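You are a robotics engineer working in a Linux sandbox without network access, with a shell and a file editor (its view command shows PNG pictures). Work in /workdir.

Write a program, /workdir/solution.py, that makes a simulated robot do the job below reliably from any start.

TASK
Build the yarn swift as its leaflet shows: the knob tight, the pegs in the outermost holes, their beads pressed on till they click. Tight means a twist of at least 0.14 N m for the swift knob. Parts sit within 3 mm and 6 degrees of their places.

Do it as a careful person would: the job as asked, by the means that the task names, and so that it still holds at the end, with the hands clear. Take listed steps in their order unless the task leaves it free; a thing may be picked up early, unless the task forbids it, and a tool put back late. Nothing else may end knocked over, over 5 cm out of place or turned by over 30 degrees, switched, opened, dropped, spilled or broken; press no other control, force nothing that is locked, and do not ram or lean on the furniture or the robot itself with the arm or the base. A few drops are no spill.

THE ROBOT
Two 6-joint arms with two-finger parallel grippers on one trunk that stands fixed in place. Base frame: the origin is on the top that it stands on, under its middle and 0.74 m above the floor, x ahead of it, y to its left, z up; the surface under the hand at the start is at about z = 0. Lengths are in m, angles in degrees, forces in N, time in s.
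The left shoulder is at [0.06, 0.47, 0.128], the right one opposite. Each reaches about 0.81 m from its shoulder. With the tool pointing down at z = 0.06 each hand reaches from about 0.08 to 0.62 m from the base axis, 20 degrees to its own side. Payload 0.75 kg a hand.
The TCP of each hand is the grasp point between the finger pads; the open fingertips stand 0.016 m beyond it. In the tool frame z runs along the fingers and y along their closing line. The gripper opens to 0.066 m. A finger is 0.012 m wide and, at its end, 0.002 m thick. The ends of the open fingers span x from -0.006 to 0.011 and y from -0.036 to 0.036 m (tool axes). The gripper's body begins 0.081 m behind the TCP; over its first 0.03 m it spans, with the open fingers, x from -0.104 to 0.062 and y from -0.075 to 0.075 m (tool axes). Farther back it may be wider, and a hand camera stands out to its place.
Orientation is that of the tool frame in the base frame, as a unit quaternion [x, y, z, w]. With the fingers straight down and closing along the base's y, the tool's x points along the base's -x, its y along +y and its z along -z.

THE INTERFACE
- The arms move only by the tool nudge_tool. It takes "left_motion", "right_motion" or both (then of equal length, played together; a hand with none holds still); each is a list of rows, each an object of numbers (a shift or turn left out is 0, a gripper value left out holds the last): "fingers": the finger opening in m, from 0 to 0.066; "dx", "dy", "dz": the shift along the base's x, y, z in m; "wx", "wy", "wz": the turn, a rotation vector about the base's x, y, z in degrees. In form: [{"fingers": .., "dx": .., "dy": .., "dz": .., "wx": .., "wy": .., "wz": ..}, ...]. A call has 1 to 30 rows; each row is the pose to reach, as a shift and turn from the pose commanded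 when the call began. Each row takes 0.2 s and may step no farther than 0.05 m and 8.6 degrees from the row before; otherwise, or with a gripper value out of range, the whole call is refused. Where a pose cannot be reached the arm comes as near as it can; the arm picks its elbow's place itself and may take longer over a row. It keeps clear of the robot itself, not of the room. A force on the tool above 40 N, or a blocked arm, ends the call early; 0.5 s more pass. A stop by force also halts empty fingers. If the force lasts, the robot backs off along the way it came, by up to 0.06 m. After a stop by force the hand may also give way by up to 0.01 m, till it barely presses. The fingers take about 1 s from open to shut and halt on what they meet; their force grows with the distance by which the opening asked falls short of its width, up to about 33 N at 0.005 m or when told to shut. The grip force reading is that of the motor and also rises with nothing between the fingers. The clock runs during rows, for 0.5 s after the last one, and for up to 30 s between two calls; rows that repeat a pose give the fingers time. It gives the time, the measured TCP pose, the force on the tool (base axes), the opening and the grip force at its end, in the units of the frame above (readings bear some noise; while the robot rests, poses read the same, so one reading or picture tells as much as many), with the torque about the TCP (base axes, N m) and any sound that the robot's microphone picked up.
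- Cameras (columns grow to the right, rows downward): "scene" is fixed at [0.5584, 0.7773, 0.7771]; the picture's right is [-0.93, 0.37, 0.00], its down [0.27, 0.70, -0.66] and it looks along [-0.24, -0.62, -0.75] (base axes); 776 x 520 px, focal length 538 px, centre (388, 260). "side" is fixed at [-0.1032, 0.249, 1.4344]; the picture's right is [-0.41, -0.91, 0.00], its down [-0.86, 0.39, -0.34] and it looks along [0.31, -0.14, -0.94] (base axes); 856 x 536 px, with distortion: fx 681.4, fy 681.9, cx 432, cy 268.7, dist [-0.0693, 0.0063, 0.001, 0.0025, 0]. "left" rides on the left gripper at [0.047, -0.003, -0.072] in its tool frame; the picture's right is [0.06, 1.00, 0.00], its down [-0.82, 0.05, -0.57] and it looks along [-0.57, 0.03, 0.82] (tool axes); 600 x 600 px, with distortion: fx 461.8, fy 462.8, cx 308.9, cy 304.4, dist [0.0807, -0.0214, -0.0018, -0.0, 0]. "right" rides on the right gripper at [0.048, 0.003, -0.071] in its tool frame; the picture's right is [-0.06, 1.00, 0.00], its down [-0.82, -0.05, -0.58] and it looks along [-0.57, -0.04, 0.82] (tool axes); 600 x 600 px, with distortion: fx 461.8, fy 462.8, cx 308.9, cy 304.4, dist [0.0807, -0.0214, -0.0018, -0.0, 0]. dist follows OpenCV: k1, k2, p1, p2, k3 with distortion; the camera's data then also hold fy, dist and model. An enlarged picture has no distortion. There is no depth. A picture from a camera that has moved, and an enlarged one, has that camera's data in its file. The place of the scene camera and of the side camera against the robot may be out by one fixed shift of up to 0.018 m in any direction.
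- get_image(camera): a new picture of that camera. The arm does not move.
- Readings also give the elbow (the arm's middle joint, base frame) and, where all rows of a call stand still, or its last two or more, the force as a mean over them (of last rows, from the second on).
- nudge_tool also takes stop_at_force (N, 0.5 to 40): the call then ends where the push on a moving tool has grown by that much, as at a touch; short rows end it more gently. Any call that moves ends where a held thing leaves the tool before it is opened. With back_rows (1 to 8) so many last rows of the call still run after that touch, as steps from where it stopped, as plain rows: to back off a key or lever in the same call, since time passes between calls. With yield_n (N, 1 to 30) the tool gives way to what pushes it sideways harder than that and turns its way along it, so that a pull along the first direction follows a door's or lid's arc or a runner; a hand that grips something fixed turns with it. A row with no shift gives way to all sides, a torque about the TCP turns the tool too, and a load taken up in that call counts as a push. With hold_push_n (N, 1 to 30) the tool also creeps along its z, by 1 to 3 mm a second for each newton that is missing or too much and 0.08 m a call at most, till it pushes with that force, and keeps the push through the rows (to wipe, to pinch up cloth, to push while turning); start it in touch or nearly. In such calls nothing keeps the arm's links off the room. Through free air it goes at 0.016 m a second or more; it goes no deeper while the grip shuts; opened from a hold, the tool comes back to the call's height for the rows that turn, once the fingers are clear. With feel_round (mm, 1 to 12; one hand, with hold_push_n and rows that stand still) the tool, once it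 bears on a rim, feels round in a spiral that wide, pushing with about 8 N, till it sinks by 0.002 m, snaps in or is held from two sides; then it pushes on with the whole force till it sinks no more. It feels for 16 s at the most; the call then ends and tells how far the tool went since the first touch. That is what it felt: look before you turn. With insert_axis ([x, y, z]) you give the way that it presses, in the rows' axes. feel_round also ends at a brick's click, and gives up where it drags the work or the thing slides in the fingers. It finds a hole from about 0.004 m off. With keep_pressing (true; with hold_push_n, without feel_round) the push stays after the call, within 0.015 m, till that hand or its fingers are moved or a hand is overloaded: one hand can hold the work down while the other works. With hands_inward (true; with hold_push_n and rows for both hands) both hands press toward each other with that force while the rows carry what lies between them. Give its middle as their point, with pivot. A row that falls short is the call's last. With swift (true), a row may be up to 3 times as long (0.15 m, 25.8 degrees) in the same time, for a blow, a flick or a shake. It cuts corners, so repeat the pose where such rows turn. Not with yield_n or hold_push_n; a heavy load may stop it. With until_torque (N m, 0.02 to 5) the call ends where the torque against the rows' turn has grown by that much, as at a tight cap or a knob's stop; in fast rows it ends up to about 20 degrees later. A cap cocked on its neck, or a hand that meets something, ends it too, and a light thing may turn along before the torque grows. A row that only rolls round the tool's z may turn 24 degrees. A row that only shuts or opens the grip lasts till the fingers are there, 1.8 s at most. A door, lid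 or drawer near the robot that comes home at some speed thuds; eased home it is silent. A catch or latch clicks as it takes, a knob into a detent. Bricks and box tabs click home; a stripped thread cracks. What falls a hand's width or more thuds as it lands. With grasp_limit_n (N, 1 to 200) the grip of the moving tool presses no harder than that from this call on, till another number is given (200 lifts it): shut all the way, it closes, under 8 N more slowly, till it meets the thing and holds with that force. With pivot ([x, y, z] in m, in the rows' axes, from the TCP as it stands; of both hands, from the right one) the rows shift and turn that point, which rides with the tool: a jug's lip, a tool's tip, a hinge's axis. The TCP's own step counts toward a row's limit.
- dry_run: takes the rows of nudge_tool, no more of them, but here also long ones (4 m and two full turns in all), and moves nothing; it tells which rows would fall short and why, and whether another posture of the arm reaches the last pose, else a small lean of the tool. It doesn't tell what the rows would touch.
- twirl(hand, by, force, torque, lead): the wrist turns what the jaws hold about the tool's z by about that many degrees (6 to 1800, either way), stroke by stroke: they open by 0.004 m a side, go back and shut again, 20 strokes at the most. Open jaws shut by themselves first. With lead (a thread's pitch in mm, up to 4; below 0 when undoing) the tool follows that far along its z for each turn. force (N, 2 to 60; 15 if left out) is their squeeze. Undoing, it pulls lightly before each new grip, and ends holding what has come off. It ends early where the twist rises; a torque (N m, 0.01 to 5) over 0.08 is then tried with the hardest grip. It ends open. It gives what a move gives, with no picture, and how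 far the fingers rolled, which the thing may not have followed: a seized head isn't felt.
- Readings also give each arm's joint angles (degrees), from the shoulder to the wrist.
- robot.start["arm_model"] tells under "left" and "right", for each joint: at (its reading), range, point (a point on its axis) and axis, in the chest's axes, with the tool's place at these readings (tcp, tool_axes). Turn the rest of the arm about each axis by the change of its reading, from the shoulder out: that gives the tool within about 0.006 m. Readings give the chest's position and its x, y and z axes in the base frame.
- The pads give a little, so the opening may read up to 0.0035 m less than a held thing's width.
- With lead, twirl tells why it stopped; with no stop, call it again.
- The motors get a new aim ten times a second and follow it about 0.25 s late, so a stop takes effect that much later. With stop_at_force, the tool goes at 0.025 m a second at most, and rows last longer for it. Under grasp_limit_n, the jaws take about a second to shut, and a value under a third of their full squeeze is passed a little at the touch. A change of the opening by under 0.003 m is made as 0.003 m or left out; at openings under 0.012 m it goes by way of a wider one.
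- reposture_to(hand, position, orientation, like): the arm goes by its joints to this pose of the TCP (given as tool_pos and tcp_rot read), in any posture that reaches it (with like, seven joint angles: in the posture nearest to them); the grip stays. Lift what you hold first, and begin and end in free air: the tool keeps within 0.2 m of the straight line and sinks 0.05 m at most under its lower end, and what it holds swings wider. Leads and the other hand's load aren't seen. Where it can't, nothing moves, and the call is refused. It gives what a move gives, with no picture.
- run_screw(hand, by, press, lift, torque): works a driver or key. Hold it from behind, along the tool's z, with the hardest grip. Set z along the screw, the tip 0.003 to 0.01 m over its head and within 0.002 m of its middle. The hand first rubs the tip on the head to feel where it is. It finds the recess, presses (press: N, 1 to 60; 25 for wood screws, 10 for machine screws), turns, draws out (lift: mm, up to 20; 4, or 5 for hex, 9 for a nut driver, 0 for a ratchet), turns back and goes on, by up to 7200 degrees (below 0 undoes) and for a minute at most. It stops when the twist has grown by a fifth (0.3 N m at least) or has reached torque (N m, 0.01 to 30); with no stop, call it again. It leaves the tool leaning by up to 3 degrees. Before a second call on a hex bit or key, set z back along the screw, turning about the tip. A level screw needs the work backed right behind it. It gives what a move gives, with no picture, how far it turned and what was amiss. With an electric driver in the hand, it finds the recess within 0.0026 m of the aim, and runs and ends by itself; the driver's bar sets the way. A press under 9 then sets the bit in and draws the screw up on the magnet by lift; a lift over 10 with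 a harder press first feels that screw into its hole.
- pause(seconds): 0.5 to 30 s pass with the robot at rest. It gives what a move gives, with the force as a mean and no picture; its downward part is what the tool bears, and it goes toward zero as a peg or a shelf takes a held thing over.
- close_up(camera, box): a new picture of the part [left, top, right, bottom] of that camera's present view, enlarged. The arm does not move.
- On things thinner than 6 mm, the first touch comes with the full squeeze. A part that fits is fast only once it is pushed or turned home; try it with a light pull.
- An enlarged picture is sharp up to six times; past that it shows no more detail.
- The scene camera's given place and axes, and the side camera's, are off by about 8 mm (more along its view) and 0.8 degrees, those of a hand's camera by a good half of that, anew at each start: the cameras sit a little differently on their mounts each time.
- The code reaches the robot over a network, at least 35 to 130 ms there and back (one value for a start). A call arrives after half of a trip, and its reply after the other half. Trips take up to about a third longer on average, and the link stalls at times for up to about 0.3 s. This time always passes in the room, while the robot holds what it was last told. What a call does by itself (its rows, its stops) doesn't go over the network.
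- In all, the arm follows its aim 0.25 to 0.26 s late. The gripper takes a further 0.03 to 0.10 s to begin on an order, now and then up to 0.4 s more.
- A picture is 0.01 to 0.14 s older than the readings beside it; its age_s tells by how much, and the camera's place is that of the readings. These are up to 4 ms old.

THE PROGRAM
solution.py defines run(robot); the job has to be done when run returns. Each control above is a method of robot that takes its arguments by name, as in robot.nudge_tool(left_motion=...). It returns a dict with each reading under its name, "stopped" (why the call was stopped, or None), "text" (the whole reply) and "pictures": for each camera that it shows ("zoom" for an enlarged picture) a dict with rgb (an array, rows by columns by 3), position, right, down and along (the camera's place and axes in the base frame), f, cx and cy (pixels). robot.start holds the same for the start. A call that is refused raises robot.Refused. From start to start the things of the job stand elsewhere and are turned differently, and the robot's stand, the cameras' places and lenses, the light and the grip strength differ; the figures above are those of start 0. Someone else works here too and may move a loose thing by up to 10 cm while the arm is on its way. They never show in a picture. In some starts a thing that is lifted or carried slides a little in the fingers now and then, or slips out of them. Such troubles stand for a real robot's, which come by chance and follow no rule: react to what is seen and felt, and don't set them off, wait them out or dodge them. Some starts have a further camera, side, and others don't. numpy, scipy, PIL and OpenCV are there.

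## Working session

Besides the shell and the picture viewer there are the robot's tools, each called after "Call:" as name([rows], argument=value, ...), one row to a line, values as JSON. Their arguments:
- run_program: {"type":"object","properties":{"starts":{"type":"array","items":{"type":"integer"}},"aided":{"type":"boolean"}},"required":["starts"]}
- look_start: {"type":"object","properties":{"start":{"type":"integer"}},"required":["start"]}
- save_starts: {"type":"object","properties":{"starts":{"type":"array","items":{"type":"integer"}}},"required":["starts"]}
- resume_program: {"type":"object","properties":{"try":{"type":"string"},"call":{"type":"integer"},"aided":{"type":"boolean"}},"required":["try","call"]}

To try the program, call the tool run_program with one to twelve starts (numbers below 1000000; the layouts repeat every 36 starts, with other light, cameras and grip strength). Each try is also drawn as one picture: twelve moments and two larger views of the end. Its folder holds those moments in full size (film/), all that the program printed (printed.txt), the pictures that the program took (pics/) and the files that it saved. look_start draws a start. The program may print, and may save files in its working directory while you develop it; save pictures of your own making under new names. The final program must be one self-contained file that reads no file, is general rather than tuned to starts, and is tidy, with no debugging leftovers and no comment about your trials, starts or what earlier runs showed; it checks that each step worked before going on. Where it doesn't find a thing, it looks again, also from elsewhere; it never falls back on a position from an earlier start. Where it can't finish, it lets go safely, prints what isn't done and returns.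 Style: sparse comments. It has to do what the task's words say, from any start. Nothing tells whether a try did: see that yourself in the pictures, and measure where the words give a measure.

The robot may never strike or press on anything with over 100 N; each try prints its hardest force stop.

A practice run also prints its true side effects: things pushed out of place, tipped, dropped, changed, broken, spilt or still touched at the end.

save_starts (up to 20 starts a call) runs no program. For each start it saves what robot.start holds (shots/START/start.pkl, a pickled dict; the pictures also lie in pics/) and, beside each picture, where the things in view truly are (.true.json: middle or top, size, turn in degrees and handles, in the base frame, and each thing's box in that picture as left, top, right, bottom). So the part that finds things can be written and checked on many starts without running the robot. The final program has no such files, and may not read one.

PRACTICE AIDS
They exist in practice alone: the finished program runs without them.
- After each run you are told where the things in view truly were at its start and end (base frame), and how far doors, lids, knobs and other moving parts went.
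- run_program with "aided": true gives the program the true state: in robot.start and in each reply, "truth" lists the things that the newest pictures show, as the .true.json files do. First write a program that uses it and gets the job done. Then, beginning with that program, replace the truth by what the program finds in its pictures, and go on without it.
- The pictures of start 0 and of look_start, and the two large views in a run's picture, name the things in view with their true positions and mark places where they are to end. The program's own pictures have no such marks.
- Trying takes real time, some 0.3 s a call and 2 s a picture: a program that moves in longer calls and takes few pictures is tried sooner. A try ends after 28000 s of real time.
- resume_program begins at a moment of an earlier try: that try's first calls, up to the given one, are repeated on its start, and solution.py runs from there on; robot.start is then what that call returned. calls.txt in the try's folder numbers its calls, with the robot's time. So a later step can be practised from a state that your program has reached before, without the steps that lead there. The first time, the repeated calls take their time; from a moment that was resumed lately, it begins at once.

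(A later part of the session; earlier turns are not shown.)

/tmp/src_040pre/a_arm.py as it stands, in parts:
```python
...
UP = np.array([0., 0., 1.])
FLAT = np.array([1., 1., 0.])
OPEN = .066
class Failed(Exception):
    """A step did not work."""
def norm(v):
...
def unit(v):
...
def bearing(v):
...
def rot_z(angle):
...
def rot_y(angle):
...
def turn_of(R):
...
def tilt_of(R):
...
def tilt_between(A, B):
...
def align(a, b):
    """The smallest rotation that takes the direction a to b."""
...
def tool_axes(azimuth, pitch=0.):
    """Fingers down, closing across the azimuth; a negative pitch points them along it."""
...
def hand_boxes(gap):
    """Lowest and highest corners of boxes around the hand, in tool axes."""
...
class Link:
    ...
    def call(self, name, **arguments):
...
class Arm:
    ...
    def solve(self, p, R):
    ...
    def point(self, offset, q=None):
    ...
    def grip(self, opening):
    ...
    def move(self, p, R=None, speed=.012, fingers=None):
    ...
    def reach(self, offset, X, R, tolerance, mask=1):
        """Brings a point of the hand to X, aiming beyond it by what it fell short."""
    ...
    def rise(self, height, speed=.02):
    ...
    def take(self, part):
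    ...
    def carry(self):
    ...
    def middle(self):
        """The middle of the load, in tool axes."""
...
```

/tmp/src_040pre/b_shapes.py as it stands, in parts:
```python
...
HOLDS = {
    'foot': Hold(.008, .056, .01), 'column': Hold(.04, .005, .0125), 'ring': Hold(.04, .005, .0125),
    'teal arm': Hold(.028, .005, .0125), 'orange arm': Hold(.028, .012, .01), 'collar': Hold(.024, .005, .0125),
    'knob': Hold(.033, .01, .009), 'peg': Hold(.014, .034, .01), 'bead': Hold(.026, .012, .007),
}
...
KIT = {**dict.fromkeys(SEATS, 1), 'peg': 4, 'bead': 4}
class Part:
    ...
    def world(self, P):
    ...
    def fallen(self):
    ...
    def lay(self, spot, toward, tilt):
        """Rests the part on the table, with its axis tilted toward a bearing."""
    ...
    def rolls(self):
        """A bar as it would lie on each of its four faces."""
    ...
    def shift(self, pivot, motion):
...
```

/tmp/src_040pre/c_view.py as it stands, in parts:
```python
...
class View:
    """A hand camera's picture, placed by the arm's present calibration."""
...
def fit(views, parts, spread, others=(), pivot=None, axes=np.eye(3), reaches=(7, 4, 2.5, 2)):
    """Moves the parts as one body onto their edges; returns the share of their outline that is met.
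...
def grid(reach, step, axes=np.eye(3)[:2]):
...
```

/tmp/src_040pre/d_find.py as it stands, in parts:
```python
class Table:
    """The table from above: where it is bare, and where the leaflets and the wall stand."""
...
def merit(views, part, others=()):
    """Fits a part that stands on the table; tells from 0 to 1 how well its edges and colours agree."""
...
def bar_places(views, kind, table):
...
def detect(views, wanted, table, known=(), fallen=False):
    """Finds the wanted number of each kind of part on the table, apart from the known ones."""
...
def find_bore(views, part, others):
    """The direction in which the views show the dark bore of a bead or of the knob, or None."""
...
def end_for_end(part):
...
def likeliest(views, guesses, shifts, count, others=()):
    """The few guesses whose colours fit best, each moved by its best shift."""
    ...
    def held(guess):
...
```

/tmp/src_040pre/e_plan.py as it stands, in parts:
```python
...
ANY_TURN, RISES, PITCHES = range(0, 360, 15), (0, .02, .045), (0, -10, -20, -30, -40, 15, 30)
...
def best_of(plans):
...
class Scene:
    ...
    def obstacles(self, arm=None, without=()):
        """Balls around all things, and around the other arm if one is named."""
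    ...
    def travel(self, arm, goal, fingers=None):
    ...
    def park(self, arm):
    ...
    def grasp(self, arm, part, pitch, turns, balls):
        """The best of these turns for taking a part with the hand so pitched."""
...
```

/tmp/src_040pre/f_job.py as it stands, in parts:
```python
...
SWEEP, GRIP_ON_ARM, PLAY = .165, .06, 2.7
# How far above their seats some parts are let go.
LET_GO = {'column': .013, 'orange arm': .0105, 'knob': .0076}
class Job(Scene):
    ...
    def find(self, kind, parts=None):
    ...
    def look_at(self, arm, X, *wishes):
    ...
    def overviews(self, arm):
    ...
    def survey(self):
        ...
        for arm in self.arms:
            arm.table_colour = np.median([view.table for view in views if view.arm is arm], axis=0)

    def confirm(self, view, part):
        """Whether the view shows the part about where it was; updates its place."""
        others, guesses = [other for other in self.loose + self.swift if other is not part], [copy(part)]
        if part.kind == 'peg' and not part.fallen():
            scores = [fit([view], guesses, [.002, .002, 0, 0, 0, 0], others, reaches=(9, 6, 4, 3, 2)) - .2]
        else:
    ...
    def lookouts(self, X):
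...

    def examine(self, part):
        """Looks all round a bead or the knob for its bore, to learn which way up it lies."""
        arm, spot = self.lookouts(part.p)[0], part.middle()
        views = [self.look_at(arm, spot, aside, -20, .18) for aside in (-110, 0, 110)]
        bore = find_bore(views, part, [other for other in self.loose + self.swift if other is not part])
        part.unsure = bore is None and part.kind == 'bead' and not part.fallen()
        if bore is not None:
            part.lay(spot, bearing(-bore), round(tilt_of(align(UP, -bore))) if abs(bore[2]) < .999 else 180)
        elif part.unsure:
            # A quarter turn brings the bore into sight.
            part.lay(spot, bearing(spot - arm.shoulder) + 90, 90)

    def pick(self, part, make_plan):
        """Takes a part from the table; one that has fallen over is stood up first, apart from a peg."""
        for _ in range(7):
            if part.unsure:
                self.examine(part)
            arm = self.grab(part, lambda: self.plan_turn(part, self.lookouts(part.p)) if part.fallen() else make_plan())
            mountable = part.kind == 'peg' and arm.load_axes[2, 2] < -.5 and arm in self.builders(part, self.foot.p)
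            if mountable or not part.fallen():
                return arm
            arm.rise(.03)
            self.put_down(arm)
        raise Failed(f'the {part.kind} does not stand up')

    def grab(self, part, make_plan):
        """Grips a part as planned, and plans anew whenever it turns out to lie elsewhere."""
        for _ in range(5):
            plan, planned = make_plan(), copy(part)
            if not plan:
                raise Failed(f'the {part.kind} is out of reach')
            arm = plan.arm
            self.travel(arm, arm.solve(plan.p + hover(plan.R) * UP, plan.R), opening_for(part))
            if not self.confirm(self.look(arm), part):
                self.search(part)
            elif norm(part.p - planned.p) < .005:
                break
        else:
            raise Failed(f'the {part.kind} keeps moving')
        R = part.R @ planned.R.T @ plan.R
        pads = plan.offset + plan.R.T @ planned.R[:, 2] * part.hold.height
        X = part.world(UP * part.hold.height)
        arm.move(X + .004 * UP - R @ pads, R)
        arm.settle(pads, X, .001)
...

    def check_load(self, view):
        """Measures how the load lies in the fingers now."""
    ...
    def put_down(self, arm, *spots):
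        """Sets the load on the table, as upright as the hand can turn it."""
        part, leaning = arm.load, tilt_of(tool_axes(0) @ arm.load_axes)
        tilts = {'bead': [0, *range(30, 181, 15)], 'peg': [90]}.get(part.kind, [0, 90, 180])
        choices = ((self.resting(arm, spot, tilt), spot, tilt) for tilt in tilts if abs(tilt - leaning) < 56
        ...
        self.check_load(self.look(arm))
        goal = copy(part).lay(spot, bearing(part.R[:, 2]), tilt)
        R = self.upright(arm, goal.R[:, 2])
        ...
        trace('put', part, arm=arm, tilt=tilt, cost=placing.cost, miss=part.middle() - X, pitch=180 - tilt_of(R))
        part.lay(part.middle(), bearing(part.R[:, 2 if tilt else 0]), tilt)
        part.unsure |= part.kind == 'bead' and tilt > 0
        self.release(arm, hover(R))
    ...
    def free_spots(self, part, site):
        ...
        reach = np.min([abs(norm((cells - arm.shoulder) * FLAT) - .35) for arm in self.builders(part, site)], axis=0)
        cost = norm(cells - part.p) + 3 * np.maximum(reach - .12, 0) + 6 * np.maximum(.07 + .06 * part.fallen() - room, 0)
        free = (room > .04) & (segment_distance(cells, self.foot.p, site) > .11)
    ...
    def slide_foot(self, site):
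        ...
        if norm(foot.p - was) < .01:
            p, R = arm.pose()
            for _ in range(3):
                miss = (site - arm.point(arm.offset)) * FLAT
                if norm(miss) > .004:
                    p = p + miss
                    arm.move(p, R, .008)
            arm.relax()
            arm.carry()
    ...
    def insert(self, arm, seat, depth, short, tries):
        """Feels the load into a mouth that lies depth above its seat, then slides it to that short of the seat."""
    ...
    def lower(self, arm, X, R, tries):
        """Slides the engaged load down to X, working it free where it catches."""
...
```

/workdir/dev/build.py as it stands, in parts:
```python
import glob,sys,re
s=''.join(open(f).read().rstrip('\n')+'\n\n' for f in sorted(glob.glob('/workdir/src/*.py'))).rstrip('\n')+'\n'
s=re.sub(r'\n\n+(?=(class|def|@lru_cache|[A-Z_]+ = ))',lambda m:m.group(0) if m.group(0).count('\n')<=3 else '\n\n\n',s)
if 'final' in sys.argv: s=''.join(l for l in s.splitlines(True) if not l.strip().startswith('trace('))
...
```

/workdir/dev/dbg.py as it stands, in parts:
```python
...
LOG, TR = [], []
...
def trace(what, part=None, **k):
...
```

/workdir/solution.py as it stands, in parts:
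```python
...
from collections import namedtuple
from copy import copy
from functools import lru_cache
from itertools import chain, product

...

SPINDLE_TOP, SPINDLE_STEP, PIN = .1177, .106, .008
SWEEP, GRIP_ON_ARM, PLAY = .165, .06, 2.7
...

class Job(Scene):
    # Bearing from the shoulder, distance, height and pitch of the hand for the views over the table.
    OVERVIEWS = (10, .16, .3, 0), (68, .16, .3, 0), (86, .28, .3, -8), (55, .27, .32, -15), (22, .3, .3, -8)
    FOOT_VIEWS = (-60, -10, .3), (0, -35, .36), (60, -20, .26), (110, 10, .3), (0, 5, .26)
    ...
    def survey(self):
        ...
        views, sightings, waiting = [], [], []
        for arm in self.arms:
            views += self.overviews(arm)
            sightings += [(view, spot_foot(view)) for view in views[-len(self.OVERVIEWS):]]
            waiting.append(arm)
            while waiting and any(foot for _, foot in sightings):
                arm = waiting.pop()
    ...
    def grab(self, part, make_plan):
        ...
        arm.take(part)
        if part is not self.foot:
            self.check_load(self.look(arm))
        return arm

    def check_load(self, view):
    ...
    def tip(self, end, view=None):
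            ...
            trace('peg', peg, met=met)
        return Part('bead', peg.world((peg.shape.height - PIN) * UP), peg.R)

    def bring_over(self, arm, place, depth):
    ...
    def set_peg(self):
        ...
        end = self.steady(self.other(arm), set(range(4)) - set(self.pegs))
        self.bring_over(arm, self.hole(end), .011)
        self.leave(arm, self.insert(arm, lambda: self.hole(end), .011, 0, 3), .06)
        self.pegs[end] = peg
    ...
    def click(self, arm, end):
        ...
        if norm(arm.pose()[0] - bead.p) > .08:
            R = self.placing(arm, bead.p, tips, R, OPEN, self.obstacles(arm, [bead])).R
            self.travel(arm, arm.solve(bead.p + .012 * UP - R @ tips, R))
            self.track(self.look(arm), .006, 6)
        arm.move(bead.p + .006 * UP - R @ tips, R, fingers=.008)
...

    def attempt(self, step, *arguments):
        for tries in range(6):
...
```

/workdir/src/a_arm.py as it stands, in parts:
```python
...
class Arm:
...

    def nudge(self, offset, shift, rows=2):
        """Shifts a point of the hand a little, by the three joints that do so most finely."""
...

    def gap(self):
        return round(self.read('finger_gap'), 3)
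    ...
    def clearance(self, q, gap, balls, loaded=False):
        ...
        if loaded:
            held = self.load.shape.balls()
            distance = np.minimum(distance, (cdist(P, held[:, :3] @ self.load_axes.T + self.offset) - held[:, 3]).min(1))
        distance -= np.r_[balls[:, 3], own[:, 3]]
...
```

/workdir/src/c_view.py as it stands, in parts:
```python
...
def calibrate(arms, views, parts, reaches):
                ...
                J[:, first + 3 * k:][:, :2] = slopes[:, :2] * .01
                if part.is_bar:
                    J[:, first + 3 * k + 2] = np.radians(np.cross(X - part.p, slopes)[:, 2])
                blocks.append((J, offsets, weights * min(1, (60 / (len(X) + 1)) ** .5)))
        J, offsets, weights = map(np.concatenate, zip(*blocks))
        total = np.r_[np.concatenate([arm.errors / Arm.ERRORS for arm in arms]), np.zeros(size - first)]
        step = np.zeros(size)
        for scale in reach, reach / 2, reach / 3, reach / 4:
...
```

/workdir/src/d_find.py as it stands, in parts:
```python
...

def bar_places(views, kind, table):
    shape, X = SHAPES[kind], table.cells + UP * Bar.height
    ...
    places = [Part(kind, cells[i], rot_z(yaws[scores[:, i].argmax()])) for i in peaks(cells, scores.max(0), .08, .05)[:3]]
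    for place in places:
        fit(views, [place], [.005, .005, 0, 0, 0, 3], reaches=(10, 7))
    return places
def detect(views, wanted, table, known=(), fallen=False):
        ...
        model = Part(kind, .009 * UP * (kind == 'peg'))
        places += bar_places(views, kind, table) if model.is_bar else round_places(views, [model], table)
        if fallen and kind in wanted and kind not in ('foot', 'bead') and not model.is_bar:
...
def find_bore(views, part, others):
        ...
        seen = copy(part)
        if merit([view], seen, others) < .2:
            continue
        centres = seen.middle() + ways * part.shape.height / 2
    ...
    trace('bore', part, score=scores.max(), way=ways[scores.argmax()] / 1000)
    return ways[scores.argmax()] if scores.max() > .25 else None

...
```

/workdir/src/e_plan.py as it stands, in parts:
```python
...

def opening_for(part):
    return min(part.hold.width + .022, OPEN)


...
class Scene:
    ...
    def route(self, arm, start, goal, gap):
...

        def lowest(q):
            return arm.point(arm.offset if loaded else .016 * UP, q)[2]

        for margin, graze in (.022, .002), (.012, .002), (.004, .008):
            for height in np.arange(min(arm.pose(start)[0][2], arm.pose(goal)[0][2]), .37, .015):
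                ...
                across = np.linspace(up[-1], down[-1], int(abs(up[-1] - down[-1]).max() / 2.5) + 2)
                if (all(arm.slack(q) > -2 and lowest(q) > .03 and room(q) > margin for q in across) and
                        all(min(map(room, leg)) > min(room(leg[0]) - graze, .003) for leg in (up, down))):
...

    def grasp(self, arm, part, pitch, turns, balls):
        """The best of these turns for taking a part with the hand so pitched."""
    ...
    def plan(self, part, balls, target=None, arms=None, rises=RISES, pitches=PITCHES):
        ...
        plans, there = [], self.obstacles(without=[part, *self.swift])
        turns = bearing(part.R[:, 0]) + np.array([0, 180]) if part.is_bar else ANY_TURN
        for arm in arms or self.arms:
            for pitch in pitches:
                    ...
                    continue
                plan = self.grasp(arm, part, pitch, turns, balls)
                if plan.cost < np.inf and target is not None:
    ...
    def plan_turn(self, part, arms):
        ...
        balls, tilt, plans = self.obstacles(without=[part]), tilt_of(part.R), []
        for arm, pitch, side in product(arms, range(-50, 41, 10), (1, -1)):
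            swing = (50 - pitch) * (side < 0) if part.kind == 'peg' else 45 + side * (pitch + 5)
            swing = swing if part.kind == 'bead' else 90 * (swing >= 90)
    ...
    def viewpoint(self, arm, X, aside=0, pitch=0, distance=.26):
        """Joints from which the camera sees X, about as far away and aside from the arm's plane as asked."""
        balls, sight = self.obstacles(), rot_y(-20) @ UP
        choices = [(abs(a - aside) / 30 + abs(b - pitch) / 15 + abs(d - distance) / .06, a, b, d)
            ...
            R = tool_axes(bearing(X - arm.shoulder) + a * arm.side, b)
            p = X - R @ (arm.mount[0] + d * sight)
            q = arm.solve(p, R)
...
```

```bash
cd /workdir/dev; cat > r1.py <<'E'
from rs import *
cases=[('038:25',n,'orange arm') for n in (175,192,194,196,214,216,218)]
for r in ('038:0','038:13','038:5','038:20','038:24','038:26'):
    for l in open(R_(r)+'/trace.txt'):
        w=l.split()
        if w[2:3]==['confirm'] and w[4]=='arm': cases.append((r,int(w[0]),w[3]+' arm'))
for r,n,k in cases:
    J,v=restore(R_(r),n)
    oth=[p for p in J.loose+J.swift if p.kind!=k]
    f=detect([v],{k:1},J.table,oth)
    if not f: print(r,n,'none');continue
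    b=f[0];out=[]
    for g in b.rolls():
        m=merit([v],g,oth);out.append('%d:%.2f'%(tilt_of(g.R),m))
    print(r,n,k,out)
E
OMP_NUM_THREADS=1 python3 r1.py
```

```text
038:25 175 orange arm ['0:0.74', '90:0.00', '180:0.61', '90:0.00']
038:25 192 orange arm ['0:0.70', '90:0.24', '180:0.93', '89:0.01']
038:25 194 orange arm ['0:0.53', '90:0.04', '180:0.82', '90:0.16']
038:25 196 orange arm ['0:0.52', '89:0.00', '180:0.63', '90:0.00']
038:25 214 orange arm ['0:0.65', '90:0.25', '180:0.95', '90:0.02']
038:25 216 orange arm ['0:0.54', '89:0.03', '180:0.87', '90:0.07']
038:25 218 orange arm ['0:0.62', '90:0.00', '180:0.79', '90:0.00']
038:0 145 teal arm ['0:0.93', '90:0.00', '180:0.80', '90:0.00']
038:0 170 orange arm ['0:0.96', '89:0.00', '180:0.84', '90:0.00']
038:13 123 teal arm ['0:0.81', '90:0.00', '180:0.78', '89:0.00']
038:13 146 orange arm ['0:0.79', '90:0.00', '180:0.73', '90:0.00']
038:5 164 teal arm ['0:0.95', '90:0.00', '180:0.83', '89:0.00']
038:5 189 orange arm ['0:0.97', '90:0.00', '180:0.86', '89:0.00']
038:20 126 teal arm ['0:0.59', '89:0.11', '180:0.54', '90:0.07']
038:20 130 teal arm ['0:0.94', '89:0.00', '180:0.84', '90:0.00']
038:20 153 orange arm ['0:0.92', '89:0.00', '180:0.78', '90:0.00']
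038:24 140 teal arm ['0:0.86', '89:0.00', '180:0.77', '90:0.00']
038:24 160 orange arm ['0:0.98', '89:0.00', '180:0.79', '90:0.00']
038:26 201 teal arm ['0:0.95', '90:0.00', '180:0.80', '89:0.00']
038:26 221 orange arm ['0:0.97', '90:0.00', '180:0.81', '89:0.00']
```

```bash
cd /workdir; cat > /tmp/e1.py <<'E'
import sys; sys.path.insert(0,'dev'); from ed import *
# --- arm
sub(A,'''    def gap(self):''','''    def load_balls(self):
        balls = self.load.shape.balls()
        return np.c_[balls[:, :3] @ self.load_axes.T + self.offset, balls[:, 3]]

    def lowest(self, q):
        """The height of the fingertips, or of the load if that is lower."""
        p, R = self.pose(q)
        balls = np.vstack([[0, 0, .016, 0], self.load_balls() if self.load else np.zeros((0, 4))])
        return p[2] + (balls[:, :3] @ R[2] - balls[:, 3]).min()

    def gap(self):''')
sub(A,'''            held = self.load.shape.balls()
            distance = np.minimum(distance, (cdist(P, held[:, :3] @ self.load_axes.T + self.offset) - held[:, 3]).min(1))''',
'''            held = self.load_balls()
            distance = np.minimum(distance, (cdist(P, held[:, :3]) - held[:, 3]).min(1))''')
sub(A,'''    def nudge(self, offset''','''    def back_off(self, distance):
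        self.move(self.point(-distance * UP))

    def nudge(self, offset''')
sub(E,'''        def lowest(q):
            return arm.point(arm.offset if loaded else .016 * UP, q)[2]

''','')
sub(E,'and lowest(q) > .03','and arm.lowest(q) > .03')
# --- finding
sub(D,'def bar_places(views, kind, table):','def bar_places(views, kind, table, fallen):')
sub(D,'''    for place in places:
        fit(views, [place], [.005, .005, 0, 0, 0, 3], reaches=(10, 7))''','''    places = [roll for place in places for roll in (place.rolls() if fallen else [place])]
    for place in places:
        fit(views, [place], [.005, .005, 0, 0, 0, 3], reaches=(10, 7))''')
sub(D,'bar_places(views, kind, table) if','bar_places(views, kind, table, fallen) if')
sub(D,'''        if merit([view], seen, others) < .2:
            continue''','''        if fit([view], [seen], [.004, .004, .004, 0, 0, 0], others, reaches=(6, 4, 3, 2)) < .5 * part.shape.plain:
            continue''')
sub(D,'''    return ways[scores.argmax()] if scores.max() > .25 else None''','''    weights = np.maximum(scores - .7 * scores.max(), 0) * (ways @ ways[scores.argmax()] > .9)
    return unit(weights @ ways) if scores.max() > .25 else None''')
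# --- planning
sub(E,'''def grasp(self, arm, part, pitch, turns, balls):''','''def grasp(self, arm, part, pitch, turns, balls, aside=0):''')
sub(E,'''        X = part.world(UP * part.hold.height)
        X[2]''','''        turns = bearing(part.R[:, 0]) + np.array([0, 180]) if part.is_bar else turns
        X = part.world(np.array([aside, 0, part.hold.height]))
        X[2]''')
sub(E,'''        turns = bearing(part.R[:, 0]) + np.array([0, 180]) if part.is_bar else ANY_TURN
        for arm in arms or self.arms:''','''        for arm in arms or self.arms:''')
sub(E,'plan = self.grasp(arm, part, pitch, turns, balls)','plan = self.grasp(arm, part, pitch, ANY_TURN, balls)')
sub(E,'''        for arm, pitch, side in product(arms, range(-50, 41, 10), (1, -1)):
''','''        if part.is_bar:
            # The middle is left for the other hand.
            return best_of(self.grasp(arm, part, pitch, None, balls, aside)
                           for arm, pitch, aside in product(arms, PITCHES, (.045, -.045, .07, -.07)))
        for arm, pitch, side in product(arms, range(-50, 41, 10), (1, -1)):
''')
sub(E,"balls, sight = self.obstacles(), rot_y(-20) @ UP","balls = self.obstacles()")
sub(E,"d * sight)","d * SIGHT)")
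sub(E,"\n\ndef opening_for","SIGHT = rot_y(-20) @ UP\n\n\ndef opening_for")
# --- job
sub(F,'''# How far above their seats''','''MEETING = np.array([.27, 0, .3])
# How far above their seats''')
method(F,'look','''
    def look(self, arm, screened=True):
        other = self.other(arm)
        p, R = other.pose()
        screens = [np.array(np.meshgrid(*zip(*box))).reshape(3, -1).T @ R.T + p for box in zip(*hand_boxes(other.gap()))]
        arm.carry()
        return View(arm, self.link.call('get_image', camera=arm.name)['pictures'][arm.name], screens if screened else ())
''')
sub(F,'''            arm.table_colour = np.median([view.table for view in views if view.arm is arm], axis=0)
''','''            arm.table_colour = np.median([view.table for view in views if view.arm is arm], axis=0)
        for kind, count in KIT.items():
            for _ in range(count - len(self.find(kind))):
                missing = Part(kind, np.mean([part.p for part in self.find(kind) or self.swift], axis=0))
                self.search(missing)
                self.loose.append(missing)
''')
method(F,'search','''
    def vantages(self, spot):
        """Ever more views: of a spot from three sides, of the whole table, and of each part of it."""
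        arms = self.lookouts(spot)
        for aside in 0, 60, -60:
            yield [self.look_at(arms[0], spot, aside, 0, .36)]
        for arm in arms:
            yield self.overviews(arm)
        for x in .3, .1, .5:
            spots = np.array([(x, y, 0) for y in (-.3, -.1, .1, .3)])
            yield [self.look_at(self.lookouts(X)[0], X, aside, 0, .3) for X in spots for aside in (-75, 75)]

    def search(self, part):
        """Finds a part that is not where it was, standing or fallen."""
        known, views = [other for other in self.loose + self.swift if other is not part], []
        for more in self.vantages(part.middle() * FLAT):
            views = (views + more)[-8:]
            for found in detect(views, {part.kind: 1}, self.table, known, True):
                trace('found', found, score=found.score)
                if found.score > .4 and len(views) > part.lost:
                    if found.kind == 'peg' and found.fallen():
                        found = max(found, end_for_end(found), key=lambda guess: merit(views, guess, known))
                    part.p, part.R, part.shape, part.hold, part.lost = found.p, found.R, found.shape, found.hold, False
                    return
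        raise Failed(f'the {part.kind} was not found')
''')
method(F,'examine','''
    def examine(self, part):
        """Looks all round a bead or the knob for its bore, to learn which way up it lies."""
        arm, spot = self.lookouts(part.p)[0], part.middle()
        views = [self.look_at(arm, spot, aside, -20, .18) for aside in (-110, 0, 110)]
        bore = find_bore(views, part, [other for other in self.loose + self.swift if other is not part])
        if bore is not None:
            part.lay(spot, bearing(-bore), round(tilt_of(align(UP, -bore))))
        elif part.kind == 'bead':
            part.lay(spot, 0, 0)
        part.unsure = part.kind == 'bead' and bore is None

    def show(self, arm):
        """Shows the held bead to the other hand's camera, to learn how it has rolled."""
        bead, other = arm.load, self.other(arm)
        R, S = tool_axes(90 * arm.side, -70), tool_axes(90 * other.side, -70)
        self.travel(arm, arm.solve(MEETING - R @ arm.middle(), R))
        self.travel(other, other.solve(MEETING - S @ (other.mount[0] + .2 * SIGHT), S), OPEN)
        self.check_load(self.look(arm))
        view = self.look(other, False)
        bore = find_bore([view], likeliest([view], [bead], grid(.024, .002, view.R.T[:2]), 1)[0], [])
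        bead.unsure = bore is None
        if bore is not None:
            arm.take(bead.shift(bead.middle(), np.r_[0, 0, 0, turn_of(align(bead.R[:, 2], -bore))]))
        trace('load', bead, arm=arm, unsure=bead.unsure, lean=180 - tilt_of(arm.load_axes))
        self.park(other)

    def hand_over(self, giver):
        """Passes a bar that lay the wrong way up to the other hand, which takes it from its top side."""
        bar, taker, hold = giver.load, self.other(giver), HOLDS[giver.load.kind]
        ways = [tool_axes(90 * taker.side, -90) @ rot_z(roll) @ tool_axes(0) @ giver.load_axes.T for roll in (90, -90)]
        R = min(ways, key=lambda R: R[2, 2] + abs(giver.solve(MEETING, R)[5]) / 900)
        self.travel(giver, giver.solve(MEETING - R @ giver.offset, R))
        self.check_load(self.look(giver))
        pads, seen = np.array([.002, 0, hold.bite]), copy(bar)
        S = min(tool_axes(0), tool_axes(180), key=lambda S: abs(taker.solve(MEETING, bar.R @ S)[5]))

        def pose(back):
            return seen.world((hold.height + back) * UP) - seen.R @ S @ pads, seen.R @ S

        self.travel(taker, taker.solve(*pose(.1)), .056)
        for back in .07, .04:
            taker.move(*pose(back))
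            view = self.look(taker, False)
            seen, = likeliest([view], [seen], grid(back / 4, .003, seen.R.T), 1)
            met = fit([view], [seen], [.004, .004, .004, 2, 2, 2], (), seen.middle(), reaches=(14, 9, 6, 4, 3, 2))
            trace('confirm', seen, met=met, d=seen.p - bar.p, turned=tilt_between(seen.R, bar.R))
        if met > .4:
            taker.move(*pose(0))
            taker.reach(pads, seen.world(hold.height * UP), seen.R @ S, .002)
            trace('over', seen, arm=taker, miss=taker.point(pads) - seen.world(hold.height * UP))
        if met <= .4 or abs(taker.grip(0) - hold.width) > .005:
            taker.grip(.056)
            taker.back_off(.08)
            raise Failed(f'the {bar.kind} was not handed over')
        bar.p, bar.R, bar.hold, giver.load = seen.p, seen.R, hold, None
        taker.take(bar)
        giver.grip(.056)
        giver.back_off(.07)
        self.check_load(self.look(taker))
        return taker
''')
sub(F,'''            arm.rise(.03)
            self.put_down(arm)''','''            arm.rise(.03)
            if part.is_bar:
                return self.hand_over(arm)
            self.put_down(arm)''')
sub(F,'''            plan, planned = make_plan(), copy(part)
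            if not plan:''','''            plan, planned = make_plan() or self.uncover(part) and make_plan(), copy(part)
            if not plan:''')
sub(F,"bearing(part.R[:, 2 if tilt else 0])","bearing(part.R[:, 2])")
sub(F,'''        part, leaning = arm.load, tilt_of(tool_axes(0) @ arm.load_axes)
''','''        part, leaning = arm.load, tilt_of(tool_axes(0) @ arm.load_axes)
''')
sub(F,"part.unsure |= part.kind == 'bead' and tilt > 0","part.unsure |= part.kind == 'bead' and leaning > 25")
sub(F,"6 * np.maximum(.07 + .06 * part.fallen() - room, 0)","6 * np.maximum(roomy - room, 0)")
sub(F,"        cost = norm(cells - part.p)","        roomy = SWEEP if part.is_bar else .07 + .06 * part.fallen()\n        cost = norm(cells - part.p)")
sub(F,'''            p, R = arm.pose()
            for _ in range(3):
                miss = (site - arm.point(arm.offset)) * FLAT
                if norm(miss) > .004:
                    p = p + miss
                    arm.move(p, R, .008)
''','''            arm.reach(arm.offset, site, arm.pose()[1], .004, FLAT)
''')
E
python3 /tmp/e1.py; grep -n "def perch" -A26 src/f_job.py | head -5
```

```text
467:    def perch(self, arm, end):
468-        """Lets a bead down over its pin, without the rubbing that would roll it in the fingers."""
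469-        bead, tip = arm.load, self.tip(end, self.sight(arm))
470-        depth = arm.offset[2]
471-        # The picture is least sure along the tool's x.
```

```bash
cd /workdir; cat > /tmp/e2.py <<'E'
import sys; sys.path.insert(0,'dev'); from ed import *
sub(A,'from copy import copy\nfrom functools import lru_cache\n','from contextlib import suppress\nfrom copy import copy\nfrom functools import lru_cache, partial\n')
method(F,'overviews','''
    def overviews(self, arm, turned=0):
        views = []
        for angle, distance, height, pitch in self.OVERVIEWS:
            angle = (angle + turned) * arm.side
            p = arm.shoulder * FLAT + distance * heading(angle) + height * UP
            self.travel(arm, arm.solve(p, tool_axes(angle, pitch)), OPEN)
            views.append(self.look(arm))
        return views
''')
sub(F,'''        for arm in self.arms:
            views += self.overviews(arm)
            sightings += [(view, spot_foot(view)) for view in views[-len(self.OVERVIEWS):]]
            waiting.append(arm)
''','''        for turned, arm in product((0, -20, 15), self.arms):
            if turned and not waiting:
                break
            views += self.overviews(arm, turned)
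            sightings += [(view, spot_foot(view)) for view in views[-len(self.OVERVIEWS):]]
            waiting += [] if turned else [arm]
''')
sub(F,'''        if part is not self.foot:
            self.check_load(self.look(arm))
        return arm
''','''        if part is not self.foot:
            self.check_load(self.look(arm), True)
        return arm
''')
method(F,'check_load','''
    def measure_load(self, view, fresh=False):
        """Measures how the load lies in the fingers now; tells whether it was seen."""
        arm, part = view.arm, view.arm.load
        if not arm.holds():
            raise Failed(f'the {part.kind} has slipped out')
        was, met = arm.middle(), fit_load(view, part)
        trace('load', part, arm=arm, met=met, moved=(part.middle() - arm.point(was)) @ arm.pose()[1])
        if met < .7 * part.shape.plain:
            arm.carry()
            return False
        arm.take(part)
        # A bead that has slid may have rolled too.
        part.unsure |= part.kind == 'bead' and not fresh and (abs(arm.middle() - was) > [.003, .003, .0013]).any()
        return True

    def check_load(self, view, fresh=False):
        if not self.measure_load(view, fresh):
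            raise Failed(f'the {view.arm.load.kind} is not seen in the fingers')
''')
sub(F,'''        self.check_load(self.look(arm))
        goal = copy(part)''','''        self.measure_load(self.look(arm))
        goal = copy(part)''')
method(F,'perch','''
    def perch(self, arm, end):
        """Lets a bead down over its pin, without the rubbing that would roll it in the fingers."""
        bead = arm.load
        # The picture is least sure along the tool's x.
        for aside in 0, .001, -.001, 0, .0005, -.0005:
            tip = self.tip(end, self.sight(arm))
            if bead.unsure:
                break
            X, R = self.aim(arm, tip.moved(aside * arm.pose()[1][:, 0]), PIN)
            entered = arm.peck(arm.offset, X)
            trace('in' if entered else 'out', bead, arm=arm, miss=arm.point(arm.offset) - X, x=R[:2, 0] / 100)
            if entered:
                self.lower(arm, tip.world(.002 * UP), R, 0)
                self.check_load(self.look(arm))
                trace('down', bead, miss=tip.local(bead.p))
                if tip.local(bead.p)[2] < .005 and not bead.unsure:
                    return tip
            arm.move(X + .026 * UP - R @ arm.offset, R, .007)
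        bead.unsure = True
        raise Failed('the bead would not go on')
''')
method(F,'steady','''
    def swing(self, arm, end, toward):
        """Straddles that end of the cross and turns it to a bearing."""
        p, R = self.straddle(self.cross_yaw() + 90 * end)
        self.travel(arm, arm.solve(p + .04 * UP, R), .044)
        self.track(self.look(arm), 0, 6)
        start = self.cross_yaw() + 90 * end
        angle = wrap(toward - start)
        arm.move(*self.straddle(start))
        arm.follow([[arm.joints(), *[arm.solve(*self.straddle(a)) for a in start + np.linspace(0, angle, 20)]]], .008)
        self.spin(self.cross(), angle)

    def uncover(self, part):
        """Turns the cross until a part beneath it lies midway between two arms; tells whether it did."""
        if len(self.cross()) < 2 or norm(part.p - self.foot.p) > SWEEP + .1:
            return False
        arm = self.lookouts(self.foot.p)[0]
        near = bearing(arm.shoulder - self.foot.p)
        toward = near + wrap(bearing(part.p - self.foot.p) + 45 - near, 90)
        self.swing(arm, round((toward - self.cross_yaw()) / 90), toward)
        arm.rise(.04)
        self.track(self.look(arm), 0, 12)
        return True

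    def steady(self, helper, ends):
        """Turns one of these ends of the cross to the other hand and holds it there; returns that end."""
        def remaining(end):
            return ((wanted - self.cross_yaw() - 90 * end) * helper.side + 35) % 360 - 35

        wanted = bearing(self.other(helper).shoulder - helper.shoulder)
        self.track(self.look_at(helper, self.hub(), 0, -10, .26), .009, 45)
        while True:
            end = min(ends, key=remaining)
            later = max(int((remaining(end) - 10) // 90), 0)
            self.swing(helper, end + 2 + later * helper.side, wanted + 180)
            if not later:
                break
            helper.rise(.04)
        self.helper = helper
        if abs(helper.grip(0) - Bar.width) > .004:
            raise Failed('the cross was not gripped')
        # Lifting this arm takes up the play, so that the far end does not give way.
        tipped = self.find('teal arm', self.swift)[0].R[:, 2] @ heading(wanted)
        height = helper.pose()[0][2] + (GRIP_ON_ARM + .028) * (np.radians(PLAY) - tipped)
        for lift in np.arange(.003, .0091, .0015):
            if helper.pose()[0][2] < height - .0005:
                helper.press(-lift, 2)
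        helper.relax()
        trace('lifted', arm=helper, short=height * UP - helper.pose()[0] * UP, tipped=np.degrees(tipped))
        self.track(self.look(helper), 0, 6)
        return end
''')
method(F,'fetch','''
    def take_next(self, kind):
        """Takes the nearest part of a kind that can be taken."""
        def plan(part):
            return self.plan_mount(part, self.foot.p, self.obstacles(without=[part]))

        parts = sorted(self.find(kind), key=lambda part: (part.tries, norm(part.p - self.foot.p)))
        part = next((part for part in parts if plan(part)), parts[0])
        part.tries += 1
        arm = self.pick(part, lambda: plan(part))
        arm.rise(.025, .008)
        return arm

    def fetch(self, kind):
        """Has a hand wait out of the way with a peg or a bead, held so that it can be mounted."""
        for _ in range(4):
            arm = next((arm for arm in self.arms if arm.load), None) or self.take_next(kind)
            self.park(arm)
            self.check_load(self.look(arm))
            if arm.load.unsure:
                self.show(arm)
            fit_to_mount = arm.load_axes[2, 2] < -.7 and arm.slid() < .012 and not arm.load.unsure
            if arm in self.builders(arm.load, self.foot.p) and (kind == 'peg' or fit_to_mount):
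                return arm, arm.load
            self.put_down(arm)
        raise Failed(f'no {kind} can be held the right way up')
''')
sub(F,'''        self.park(other)

    def hand_over''','''        self.park(other)
        self.park(arm)

    def hand_over''')
method(F,'recover','''
    def lean(self, view, end):
        """How far that peg, with its bead, leans in its hole; None if the view does not show it there."""
        def leaning(angles):
            return [copy(place).shift(mouth, np.r_[0, 0, 0, angles]) for place in places]

        self.track(view, .006, 6)
        parts = [group[end] for group in (self.pegs, self.beads) if end in group]
        hole, others = self.hole(end), [part for part in self.loose + self.swift if part not in parts]
        mouth, places = hole.world(TENON * UP), [hole, on_top(hole)][:len(parts)]
        guesses = max(map(leaning, grid(24, 3)), key=lambda guesses: sum(view.match(g, np.zeros((1, 3)), others) for g in guesses))
        met = fit([view], guesses, [.001, .001, .001, 2, 2, 0], others, mouth, reaches=(10, 7, 4, 2.5, 2))
        trace('peg', guesses[0], met=met, lean=tilt_of(hole.R.T @ guesses[0].R), off=guesses[0].world(TENON * UP) - mouth)
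        if met < .4:
            return None
        for part, guess in zip(parts, guesses):
            part.p, part.R = guess.p, guess.R
        return tilt_of(hole.R.T @ guesses[0].R)

    def straighten(self, end):
        """Takes a leaning peg by its top and rocks it upright."""
        for arm in self.arms:
            if arm.load:
                self.put_down(arm)
        peg, pads, top = self.pegs[end], np.array([.002, 0, .007]), UP * (.093 if end in self.beads else .072)
        arm = self.builders(peg, self.foot.p)[0]
        self.steady(self.other(arm), {end})
        R = self.approach(arm, peg.world(top), pads, .045, [peg, self.beads.get(end)], .05)
        if self.lean(self.look(arm), end) is not None:
            arm.move(peg.world(top) - R @ pads, R)
            arm.grip(0)
            arm.reach(pads, self.hole(end).world(top), R, .001)
            arm.press(.005)
            arm.relax()
            arm.grip(.05)
            arm.rise(.045)
        self.let_go_of_cross()

    def inspect(self):
        """Checks that every peg stands upright in its hole, with its bead."""
        for end, peg in self.pegs.items():
            for aside in 0, 50, -50, 0:
                lean = self.lean(self.look_at(self.lookouts(peg.p)[0], peg.p, aside, -10, .3), end)
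                if lean is not None and lean < 4.5:
                    break
                if lean is not None:
                    self.straighten(end)
            else:
                raise Failed('a peg does not stand upright')

    def lift_hands(self):
        for arm in sorted(self.arms, key=lambda arm: arm is self.helper):
            p = arm.pose()[0]
            arm.carry()
            arm.relax()
            if arm is self.helper:
                self.let_go_of_cross()
                continue
            if arm.load in self.swift or not arm.holds():
                if arm.load in self.loose:
                    arm.load.lost = True
                arm.load = None
                arm.grip(min(arm.gap() + .014, OPEN))
            over_spindle = norm((p - self.foot.p) * FLAT) < .04
            arm.rise(max(.17 * over_spindle - p[2], .04 * (p[2] < .22)))

    def recover(self):
        """Brings the hands clear, finds the swift and what was lost, and sets down what has to be taken anew."""
        self.lift_hands()
        self.find_swift()
        for arm in self.arms:
            if arm.load and not (self.measure_load(self.look(arm)) and (arm.load.kind == 'peg' or arm.load.unsure)):
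                self.put_down(arm)
        for part in [part for part in self.loose if part.lost]:
            part.unsure = part.kind in ('bead', 'knob')
            self.search(part)
''')
sub(F,'''        return Part('bead', peg.world((peg.shape.height - PIN) * UP), peg.R)
''','''        return on_top(peg)
''')
sub(F,'''

class Job(Scene):''','''

def on_top(peg):
    return Part('bead', peg.world((peg.shape.height - PIN) * UP), peg.R)


class Job(Scene):''')
sub(F,"SPINDLE_TOP, SPINDLE_STEP, PIN = .1177, .106, .008","SPINDLE_TOP, SPINDLE_STEP, TENON, PIN = .1177, .106, .011, .008")
sub(F,"self.hole(end), .011)","self.hole(end), TENON)")
sub(F,"self.hole(end), .011, 0, 3)","self.hole(end), TENON, 0, 3)")
sub(F,'''            R = self.placing(arm, bead.p, tips, R, OPEN, self.obstacles(arm, [bead])).R
            self.travel(arm, arm.solve(bead.p + .012 * UP - R @ tips, R))
''','''            R = self.approach(arm, bead.p, tips, .012, [bead], .04)
''')
sub(F,'''    def take_next(self, kind):''','''    def approach(self, arm, X, offset, height, parts, gap):
        """Brings a point of the empty hand that high over X, on these parts; returns the tool axes."""
        placing = self.placing(arm, X, offset, tool_axes(0), gap, self.obstacles(arm, parts))
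        if placing is NOWHERE:
            raise Failed(f'no room over the {parts[0].kind}')
        self.travel(arm, arm.solve(placing.p + height * UP, placing.R), gap)
        return placing.R

    def take_next(self, kind):''')
s=open(F).read()
s=s[:s.index('    def attempt(self')]+'''    def attempt(self, step):
        for tries in range(7):
            try:
                if tries:
                    self.recover()
                if tries > 1 and step == self.set_bead:
                    self.inspect()
                return step()
            except (Failed, ValueError) as failure:
                trace('FAILED ' + str(failure)[:150], tb=traceback.format_exc()[-60:] * isinstance(failure, ValueError))
                reason = failure
        raise reason

    def stand_down(self):
        """Lets go of everything safely and parks the arms."""
        if self.swift:
            with suppress(Failed):
                self.lift_hands()
        for arm in self.arms:
            with suppress(Failed, ValueError):
                if arm.load:
                    self.put_down(arm)
            with suppress(Failed):
                self.park(arm)


def run(robot):
    job = Job(robot)
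    steps = [('find the parts', job.survey), ('make room', job.make_room),
             *[(f'mount the {kind}', partial(job.stack, kind)) for kind in SEATS], ('tighten the knob', job.screw),
             *[('set a peg', job.set_peg)] * 4, *[('press on a bead', job.set_bead)] * 4, ('check the pegs', job.inspect)]
    try:
        while steps:
            job.attempt(steps[0][1]) if job.swift else job.survey()
            steps.pop(0)
    except (Failed, ValueError) as failure:
        print(f'Stopped: {failure}. Not done: {", ".join(name for name, _ in steps)}.')
    job.stand_down()
'''
open(F,'w').write(s)
E
python3 /tmp/e2.py; python3 dev/build.py; python3 -m pyflakes solution.py 2>&1 | head
```

```text
2313 lines
python3.13: No module named pyflakes
```

```bash
cd /workdir; cat > /tmp/e3.py <<'E'
import sys; sys.path.insert(0,'dev'); from ed import *
sub(F,'''                if tries:
                    self.recover()''','''                if tries and self.swift:
                    self.recover()''')
s=open(F).read()
s=s[:s.index('    def stand_down(self')]+'''    def stand_down(self):
        """Lets go of everything safely and parks the arms."""
        with suppress(Failed):
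            if self.swift:
                self.lift_hands()
        for arm in self.arms:
            with suppress(Failed, ValueError):
                if arm.load:
                    self.put_down(arm)
            with suppress(Failed):
                self.park(arm)

    def steps(self):
        return [('find the parts', self.survey), ('make room', self.make_room),
                *[(f'mount the {kind}', partial(self.stack, kind)) for kind in SEATS], ('tighten the knob', self.screw),
                *[('set a peg', self.set_peg)] * 4, *[('press on a bead', self.set_bead)] * 4, ('check the pegs', self.inspect)]

    def work(self, steps):
        for k, (_, step) in enumerate(steps):
            try:
                self.attempt(step)
            except (Failed, ValueError) as failure:
                print(f'Stopped, as {failure}. Not done: {", ".join(name for name, _ in steps[k:])}.')
                self.stand_down()
                return
        for arm in self.arms:
            with suppress(Failed):
                self.park(arm)


def run(robot):
    job = Job(robot)
    job.work(job.steps())
'''
open(F,'w').write(s)
E
python3 /tmp/e3.py
cat > dev/res.py <<'E'

def restore(robot, name, n, base=None):
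    """Job as it was at call n of an earlier run (base: the run holding the survey)."""
    L = pickle.load(open('/workdir/runs/%s/log.pkl' % name, 'rb'))
    B = pickle.load(open('/workdir/runs/%s/log.pkl' % base, 'rb')) if base else L
    class Rb: start = B[0][2]
    J = Job(Rb); J.link.robot = robot; robot.n = n
    upto = [l[2] for l in L[1:] if l[2]['n'] <= n]
    J.link.readings = [d for d in upto if 'left_tool_pos' in d][-1]
    st = [d for d in upto if 'state' in d][-1]['state']
    P = [Part(*p) for p in st['parts']]; J.swift, J.loose = P[:st['nswift']], P[st['nswift']:]; J.foot = P[0]
    J.pegs = {k: P[i] for k, i in st['pegs'].items()}; J.beads = {k: P[i] for k, i in st['beads'].items()}; J.clicked = set(J.beads)
    for a in J.arms:
        a.errors, a.command, l, a.offset, a.load_axes, a.table_colour, a.mount = st['arms'][a.name]; a.load = None if l is None else P[l]
        a.command = a.joints()
        if st['helper'] == a.name: J.helper = a
    t, J.fixed, _ = pickle.load(open('/workdir/runs/%s/end.pkl' % (base or name), 'rb')); J.table = Table.__new__(Table); J.table.__dict__ = t
    LOG[0] = B[0]
    return J
E
sed -n 76,82p runs/038_start25/trace.txt | cut -c1-150; sed -n 180,194p runs/038_start25/calls.txt | cut -c1-100
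```

```text
179 253s load orange arm [476.9,244.0,0.9] err[11.9,-5.9,0.9] tilt0/0.8 l g27.6 F[-3.9,3.4,3.4] off[3.4,0.7,21.5] met=0.87
181 ['run', 'follow', 'drive', 'travel']  stopped in row 6 (left hand): the held thing left the tool; the commanded pose is now the measured o
181 257s FAILED the left arm was stopped: stopped in row 6 (left hand): the held thing left the tool; the commanded pose is now the measured one
190 267s track foot [223.6,24.1,0.0] err[7.6,-2.9,0.0] tilt0/0.0 yaw-25.0 tilt1.5 (156,0) met=0.97
192 270s found orange arm [480.0,300.7,0.0] err[11.0,-6.3,0.0] tilt180/0.0 score=0.69
194 273s found orange arm [479.9,300.8,0.0] err[10.9,-6.2,0.0] tilt180/0.0 score=0.61
196 277s confirm orange arm [481.6,301.2,0.0] err[12.6,-5.8,0.0] tilt180/0.0 score=0.52 both=[0.5]
180 254.4 s nudge_tool
181 256.6 s nudge_tool
182 257.6 s nudge_tool
183 258.6 s nudge_tool
184 259.4 s nudge_tool
185 260.4 s nudge_tool
186 261.8 s nudge_tool
187 263.0 s nudge_tool
188 263.9 s reposture_to
189 266.7 s nudge_tool
190 266.8 s get_image
191 269.6 s nudge_tool
192 269.7 s get_image
193 273.1 s nudge_tool
194 273.2 s get_image
```

```bash
cd /workdir; cat > dev/x_bar.py <<'E'
def _run(robot):
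    J = restore(robot, '038_start25', 181)
    J.recover()
    J.work(J.steps()[5:7])
E
python3 dev/build.py dev/res.py dev/x_bar.py
```

```text
2344 lines
```

Call:
resume_program(try="038_start25", call=181, aided=true)

```text
start 25: the program ran to its end; ended at 1352 s after 514 calls; force stops 0; side effects: none; picture: runs/040_start25/film.png
truly, at the start (base frame, m): swift foot middle [0.216, 0.027, 0.059], turned -13.0 degrees; turned column middle [0.162, -0.219, 0.025], turned 129.0 degrees; bearing ring middle [0.311, -0.394, 0.005], turned -155.0 degrees; brass collar middle [0.106, -0.32, 0.005], turned -178.0 degrees; teal swift arm middle [0.224, 0.309, 0.008], turned 180.0 degrees; orange swift arm middle [0.465, 0.249, 0.008], turned -3.0 degrees; swift peg middle [0.381, -0.129, 0.054], turned -114.0 degrees; swift peg middle [0.361, -0.175, 0.054], turned -114.0 degrees; swift peg middle [0.341, -0.22, 0.054], turned -114.0 degrees; swift peg middle [0.321, -0.266, 0.054], turned -114.0 degrees; swift knob middle [0.471, -0.342, 0.01], turned 69.0 degrees; peg bead middle [0.236, -0.158, 0.012], turned -24.0 degrees; peg bead middle [0.353, 0.01, 0.012], turned -91.0 degrees; peg bead middle [0.171, -0.287, 0.012], turned 28.0 degrees; peg bead middle [0.359, -0.034, 0.012], turned 88.0 degrees; black two-by-two sloped brick middle [0.348, 0.491, 0.012], turned 89.0 degrees
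truly, at the end (base frame, m): swift foot middle [0.216, 0.027, 0.059], turned -13.0 degrees; turned column middle [0.217, 0.027, 0.047], turned 120.0 degrees; bearing ring middle [0.216, 0.027, 0.077], turned -112.0 degrees; brass collar middle [0.106, -0.32, 0.005], turned -178.0 degrees; teal swift arm middle [0.216, 0.027, 0.089], turned 136.0 degrees; orange swift arm middle [0.216, 0.026, 0.115], turned 41.0 degrees; swift peg middle [0.378, -0.13, 0.054], turned -113.0 degrees; swift peg middle [0.359, -0.176, 0.054], turned -113.0 degrees; swift peg middle [0.339, -0.222, 0.054], turned -113.0 degrees; swift peg middle [0.32, -0.268, 0.054], turned -113.0 degrees; swift knob middle [0.471, -0.342, 0.01], turned 69.0 degrees; peg bead middle [0.255, -0.196, 0.012], turned 37.0 degrees; peg bead middle [0.075, -0.158, 0.012], turned -74.0 degrees; peg bead middle [0.171, -0.287, 0.012], turned 28.0 degrees; peg bead middle [0.411, 0.167, 0.012], turned 118.0 degrees; yellow round brick middle [0.216, 0.503, 0.012], turned -86.0 degrees
Stopped, as the orange arm was not found. Not done: mount the orange arm, mount the collar.
cpu 81 s, 695 calls, 4 mounted ['219 no room to mount the orange arm tb=', '244 the right arm was stopped: stopped in row 25', '335 the orange arm was not found tb=', '423 the orange arm was not found tb=', '511 the orange arm was not found tb=', '599 the orange arm was not found tb=', '687 the orange arm was not found tb=']
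```

```bash
cd /workdir; head -50 runs/040_start25/trace.txt | cut -c1-200
```

```text
190 267s track foot [223.7,24.2,0.0] err[7.7,-2.8,0.0] tilt0/0.0 yaw-25.0 tilt1.4 (156,0) met=0.98
192 270s found orange arm [480.0,300.7,16.0] err[11.0,-6.3,0.0] tilt180/180.0 score=0.96
194 274s found orange arm [479.9,300.8,16.0] err[10.9,-6.2,0.0] tilt180/180.0 score=0.92
196 278s confirm orange arm [482.2,301.0,16.0] err[13.2,-6.0,0.0] tilt180/180.0 score=0.83 both=[0.8]
199 282s over orange arm [482.2,301.0,16.0] l g49.9 F[-3.5,1.2,-0.3] cost0.2 pitch0 miss=[0.0,0.3,-0.7]
201 283s load orange arm [482.1,301.8,16.7] err[13.2,-5.3,0.7] tilt180/179.7 l g27.4 F[-4.5,0.9,-0.1] off[-67.5,0.1,1.1] met=0.92 moved=[0.1,0.7,-0.7]
204 290s load orange arm [272.0,-4.8,294.8] err[6.4,-3.7,1.7] tilt92/91.0 l g27.4 F[5.3,-6.8,-0.7] off[-67.4,0.9,0.4] met=0.98 moved=[0.3,-0.4,5.9]
208 297s confirm orange arm [271.4,-4.1,292.3] err[6.8,-4.1,-0.9] tilt92/91.5 met=0.97 d=[-0.3,0.7,-2.4] turned=0.62
210 298s confirm orange arm [271.5,-4.7,292.1] err[7.9,-4.6,-1.2] tilt92/91.6 met=0.93 d=[-0.1,0.1,-2.6] turned=0.74
214 303s over orange arm [271.5,-4.7,292.1] r g55.7 F[5.5,6.2,0.4] miss=[-1.8,0.2,-1.1]
218 307s load orange arm [269.8,-4.9,291.2] err[7.2,-3.8,-1.0] tilt92/91.4 r g27.6 F[4.1,3.6,0.1] off[-1.3,-0.7,21.9] met=0.89 moved=[1.3,0.3,-0.1]
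219 309s FAILED no room to mount the orange arm tb=
227 322s track foot [223.7,23.8,0.0] err[7.7,-3.2,0.0] tilt0/0.0 yaw-25.0 tilt1.7 (156,0) met=0.99
228 322s load orange arm [254.2,-437.7,275.9] err[2.1,-3.8,0.9] tilt0/0.5 r g27.6 F[1.7,0.2,-5.2] off[-0.0,-0.4,21.8] met=0.90 moved=[1.2,-0.9,4.3]
231 329s load orange arm [340.0,-480.0,27.9] err[2.1,-4.9,0.9] tilt1/0.7 r g27.6 F[0.6,0.0,2.4] off[1.3,-1.3,26.1] met=0.91 moved=[-0.6,0.9,0.2]
233 332s put orange arm [339.8,-479.6,0.6] r g27.6 F[-8.5,1.2,11.5] tilt=0 cost=0.30 miss=[-0.1,0.4,0.6] pitch=0.18
236 334s confirm orange arm [341.4,-480.3,-0.0] err[3.4,-6.3,0.0] tilt0/0.0 score=0.70 both=[0.7]
238 335s confirm orange arm [341.5,-480.6,-0.0] err[3.5,-6.6,0.0] tilt0/0.0 score=0.65 both=[0.7]
240 338s over orange arm [341.5,-480.6,-0.0] r g49.7 F[-0.8,0.0,2.6] cost0.5 pitch0 miss=[0.1,-0.3,-0.9]
242 339s load orange arm [339.8,-480.4,0.9] err[1.8,-5.4,0.9] tilt0/0.6 r g27.6 F[-2.1,-0.4,1.8] off[2.5,0.3,21.1] met=0.88 moved=[1.6,-0.7,-0.9]
244 ['run', 'follow', 'drive', 'travel']  stopped in row 25 (right hand): the held thing left the tool; the commanded pose is now the measured
244 347s FAILED the right arm was stopped: stopped in row 25 (right hand): the held thing left the tool; the commanded pose is now the measured one tb=
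255 361s track foot [223.4,24.1,0.0] err[7.4,-2.9,0.0] tilt0/0.0 yaw-25.0 tilt1.8 (156,0) met=0.94
335 549s FAILED the orange arm was not found tb=
343 559s track foot [223.8,24.1,0.0] err[7.8,-2.9,0.0] tilt0/0.0 yaw-41.1 tilt1.1 (140,0) met=0.93
423 748s FAILED the orange arm was not found tb=
431 758s track foot [223.7,23.9,0.0] err[7.7,-3.1,0.0] tilt0/0.0 yaw-45.1 tilt0.9 (136,0) met=0.90
511 946s FAILED the orange arm was not found tb=
519 957s track foot [223.8,23.9,0.0] err[7.8,-3.1,0.0] tilt0/0.0 yaw-45.1 tilt0.9 (136,0) met=0.92
599 1144s FAILED the orange arm was not found tb=
607 1154s track foot [223.8,23.9,0.0] err[7.8,-3.1,0.0] tilt0/0.0 yaw-45.1 tilt0.9 (136,0) met=0.94
687 1341s FAILED the orange arm was not found tb=
```

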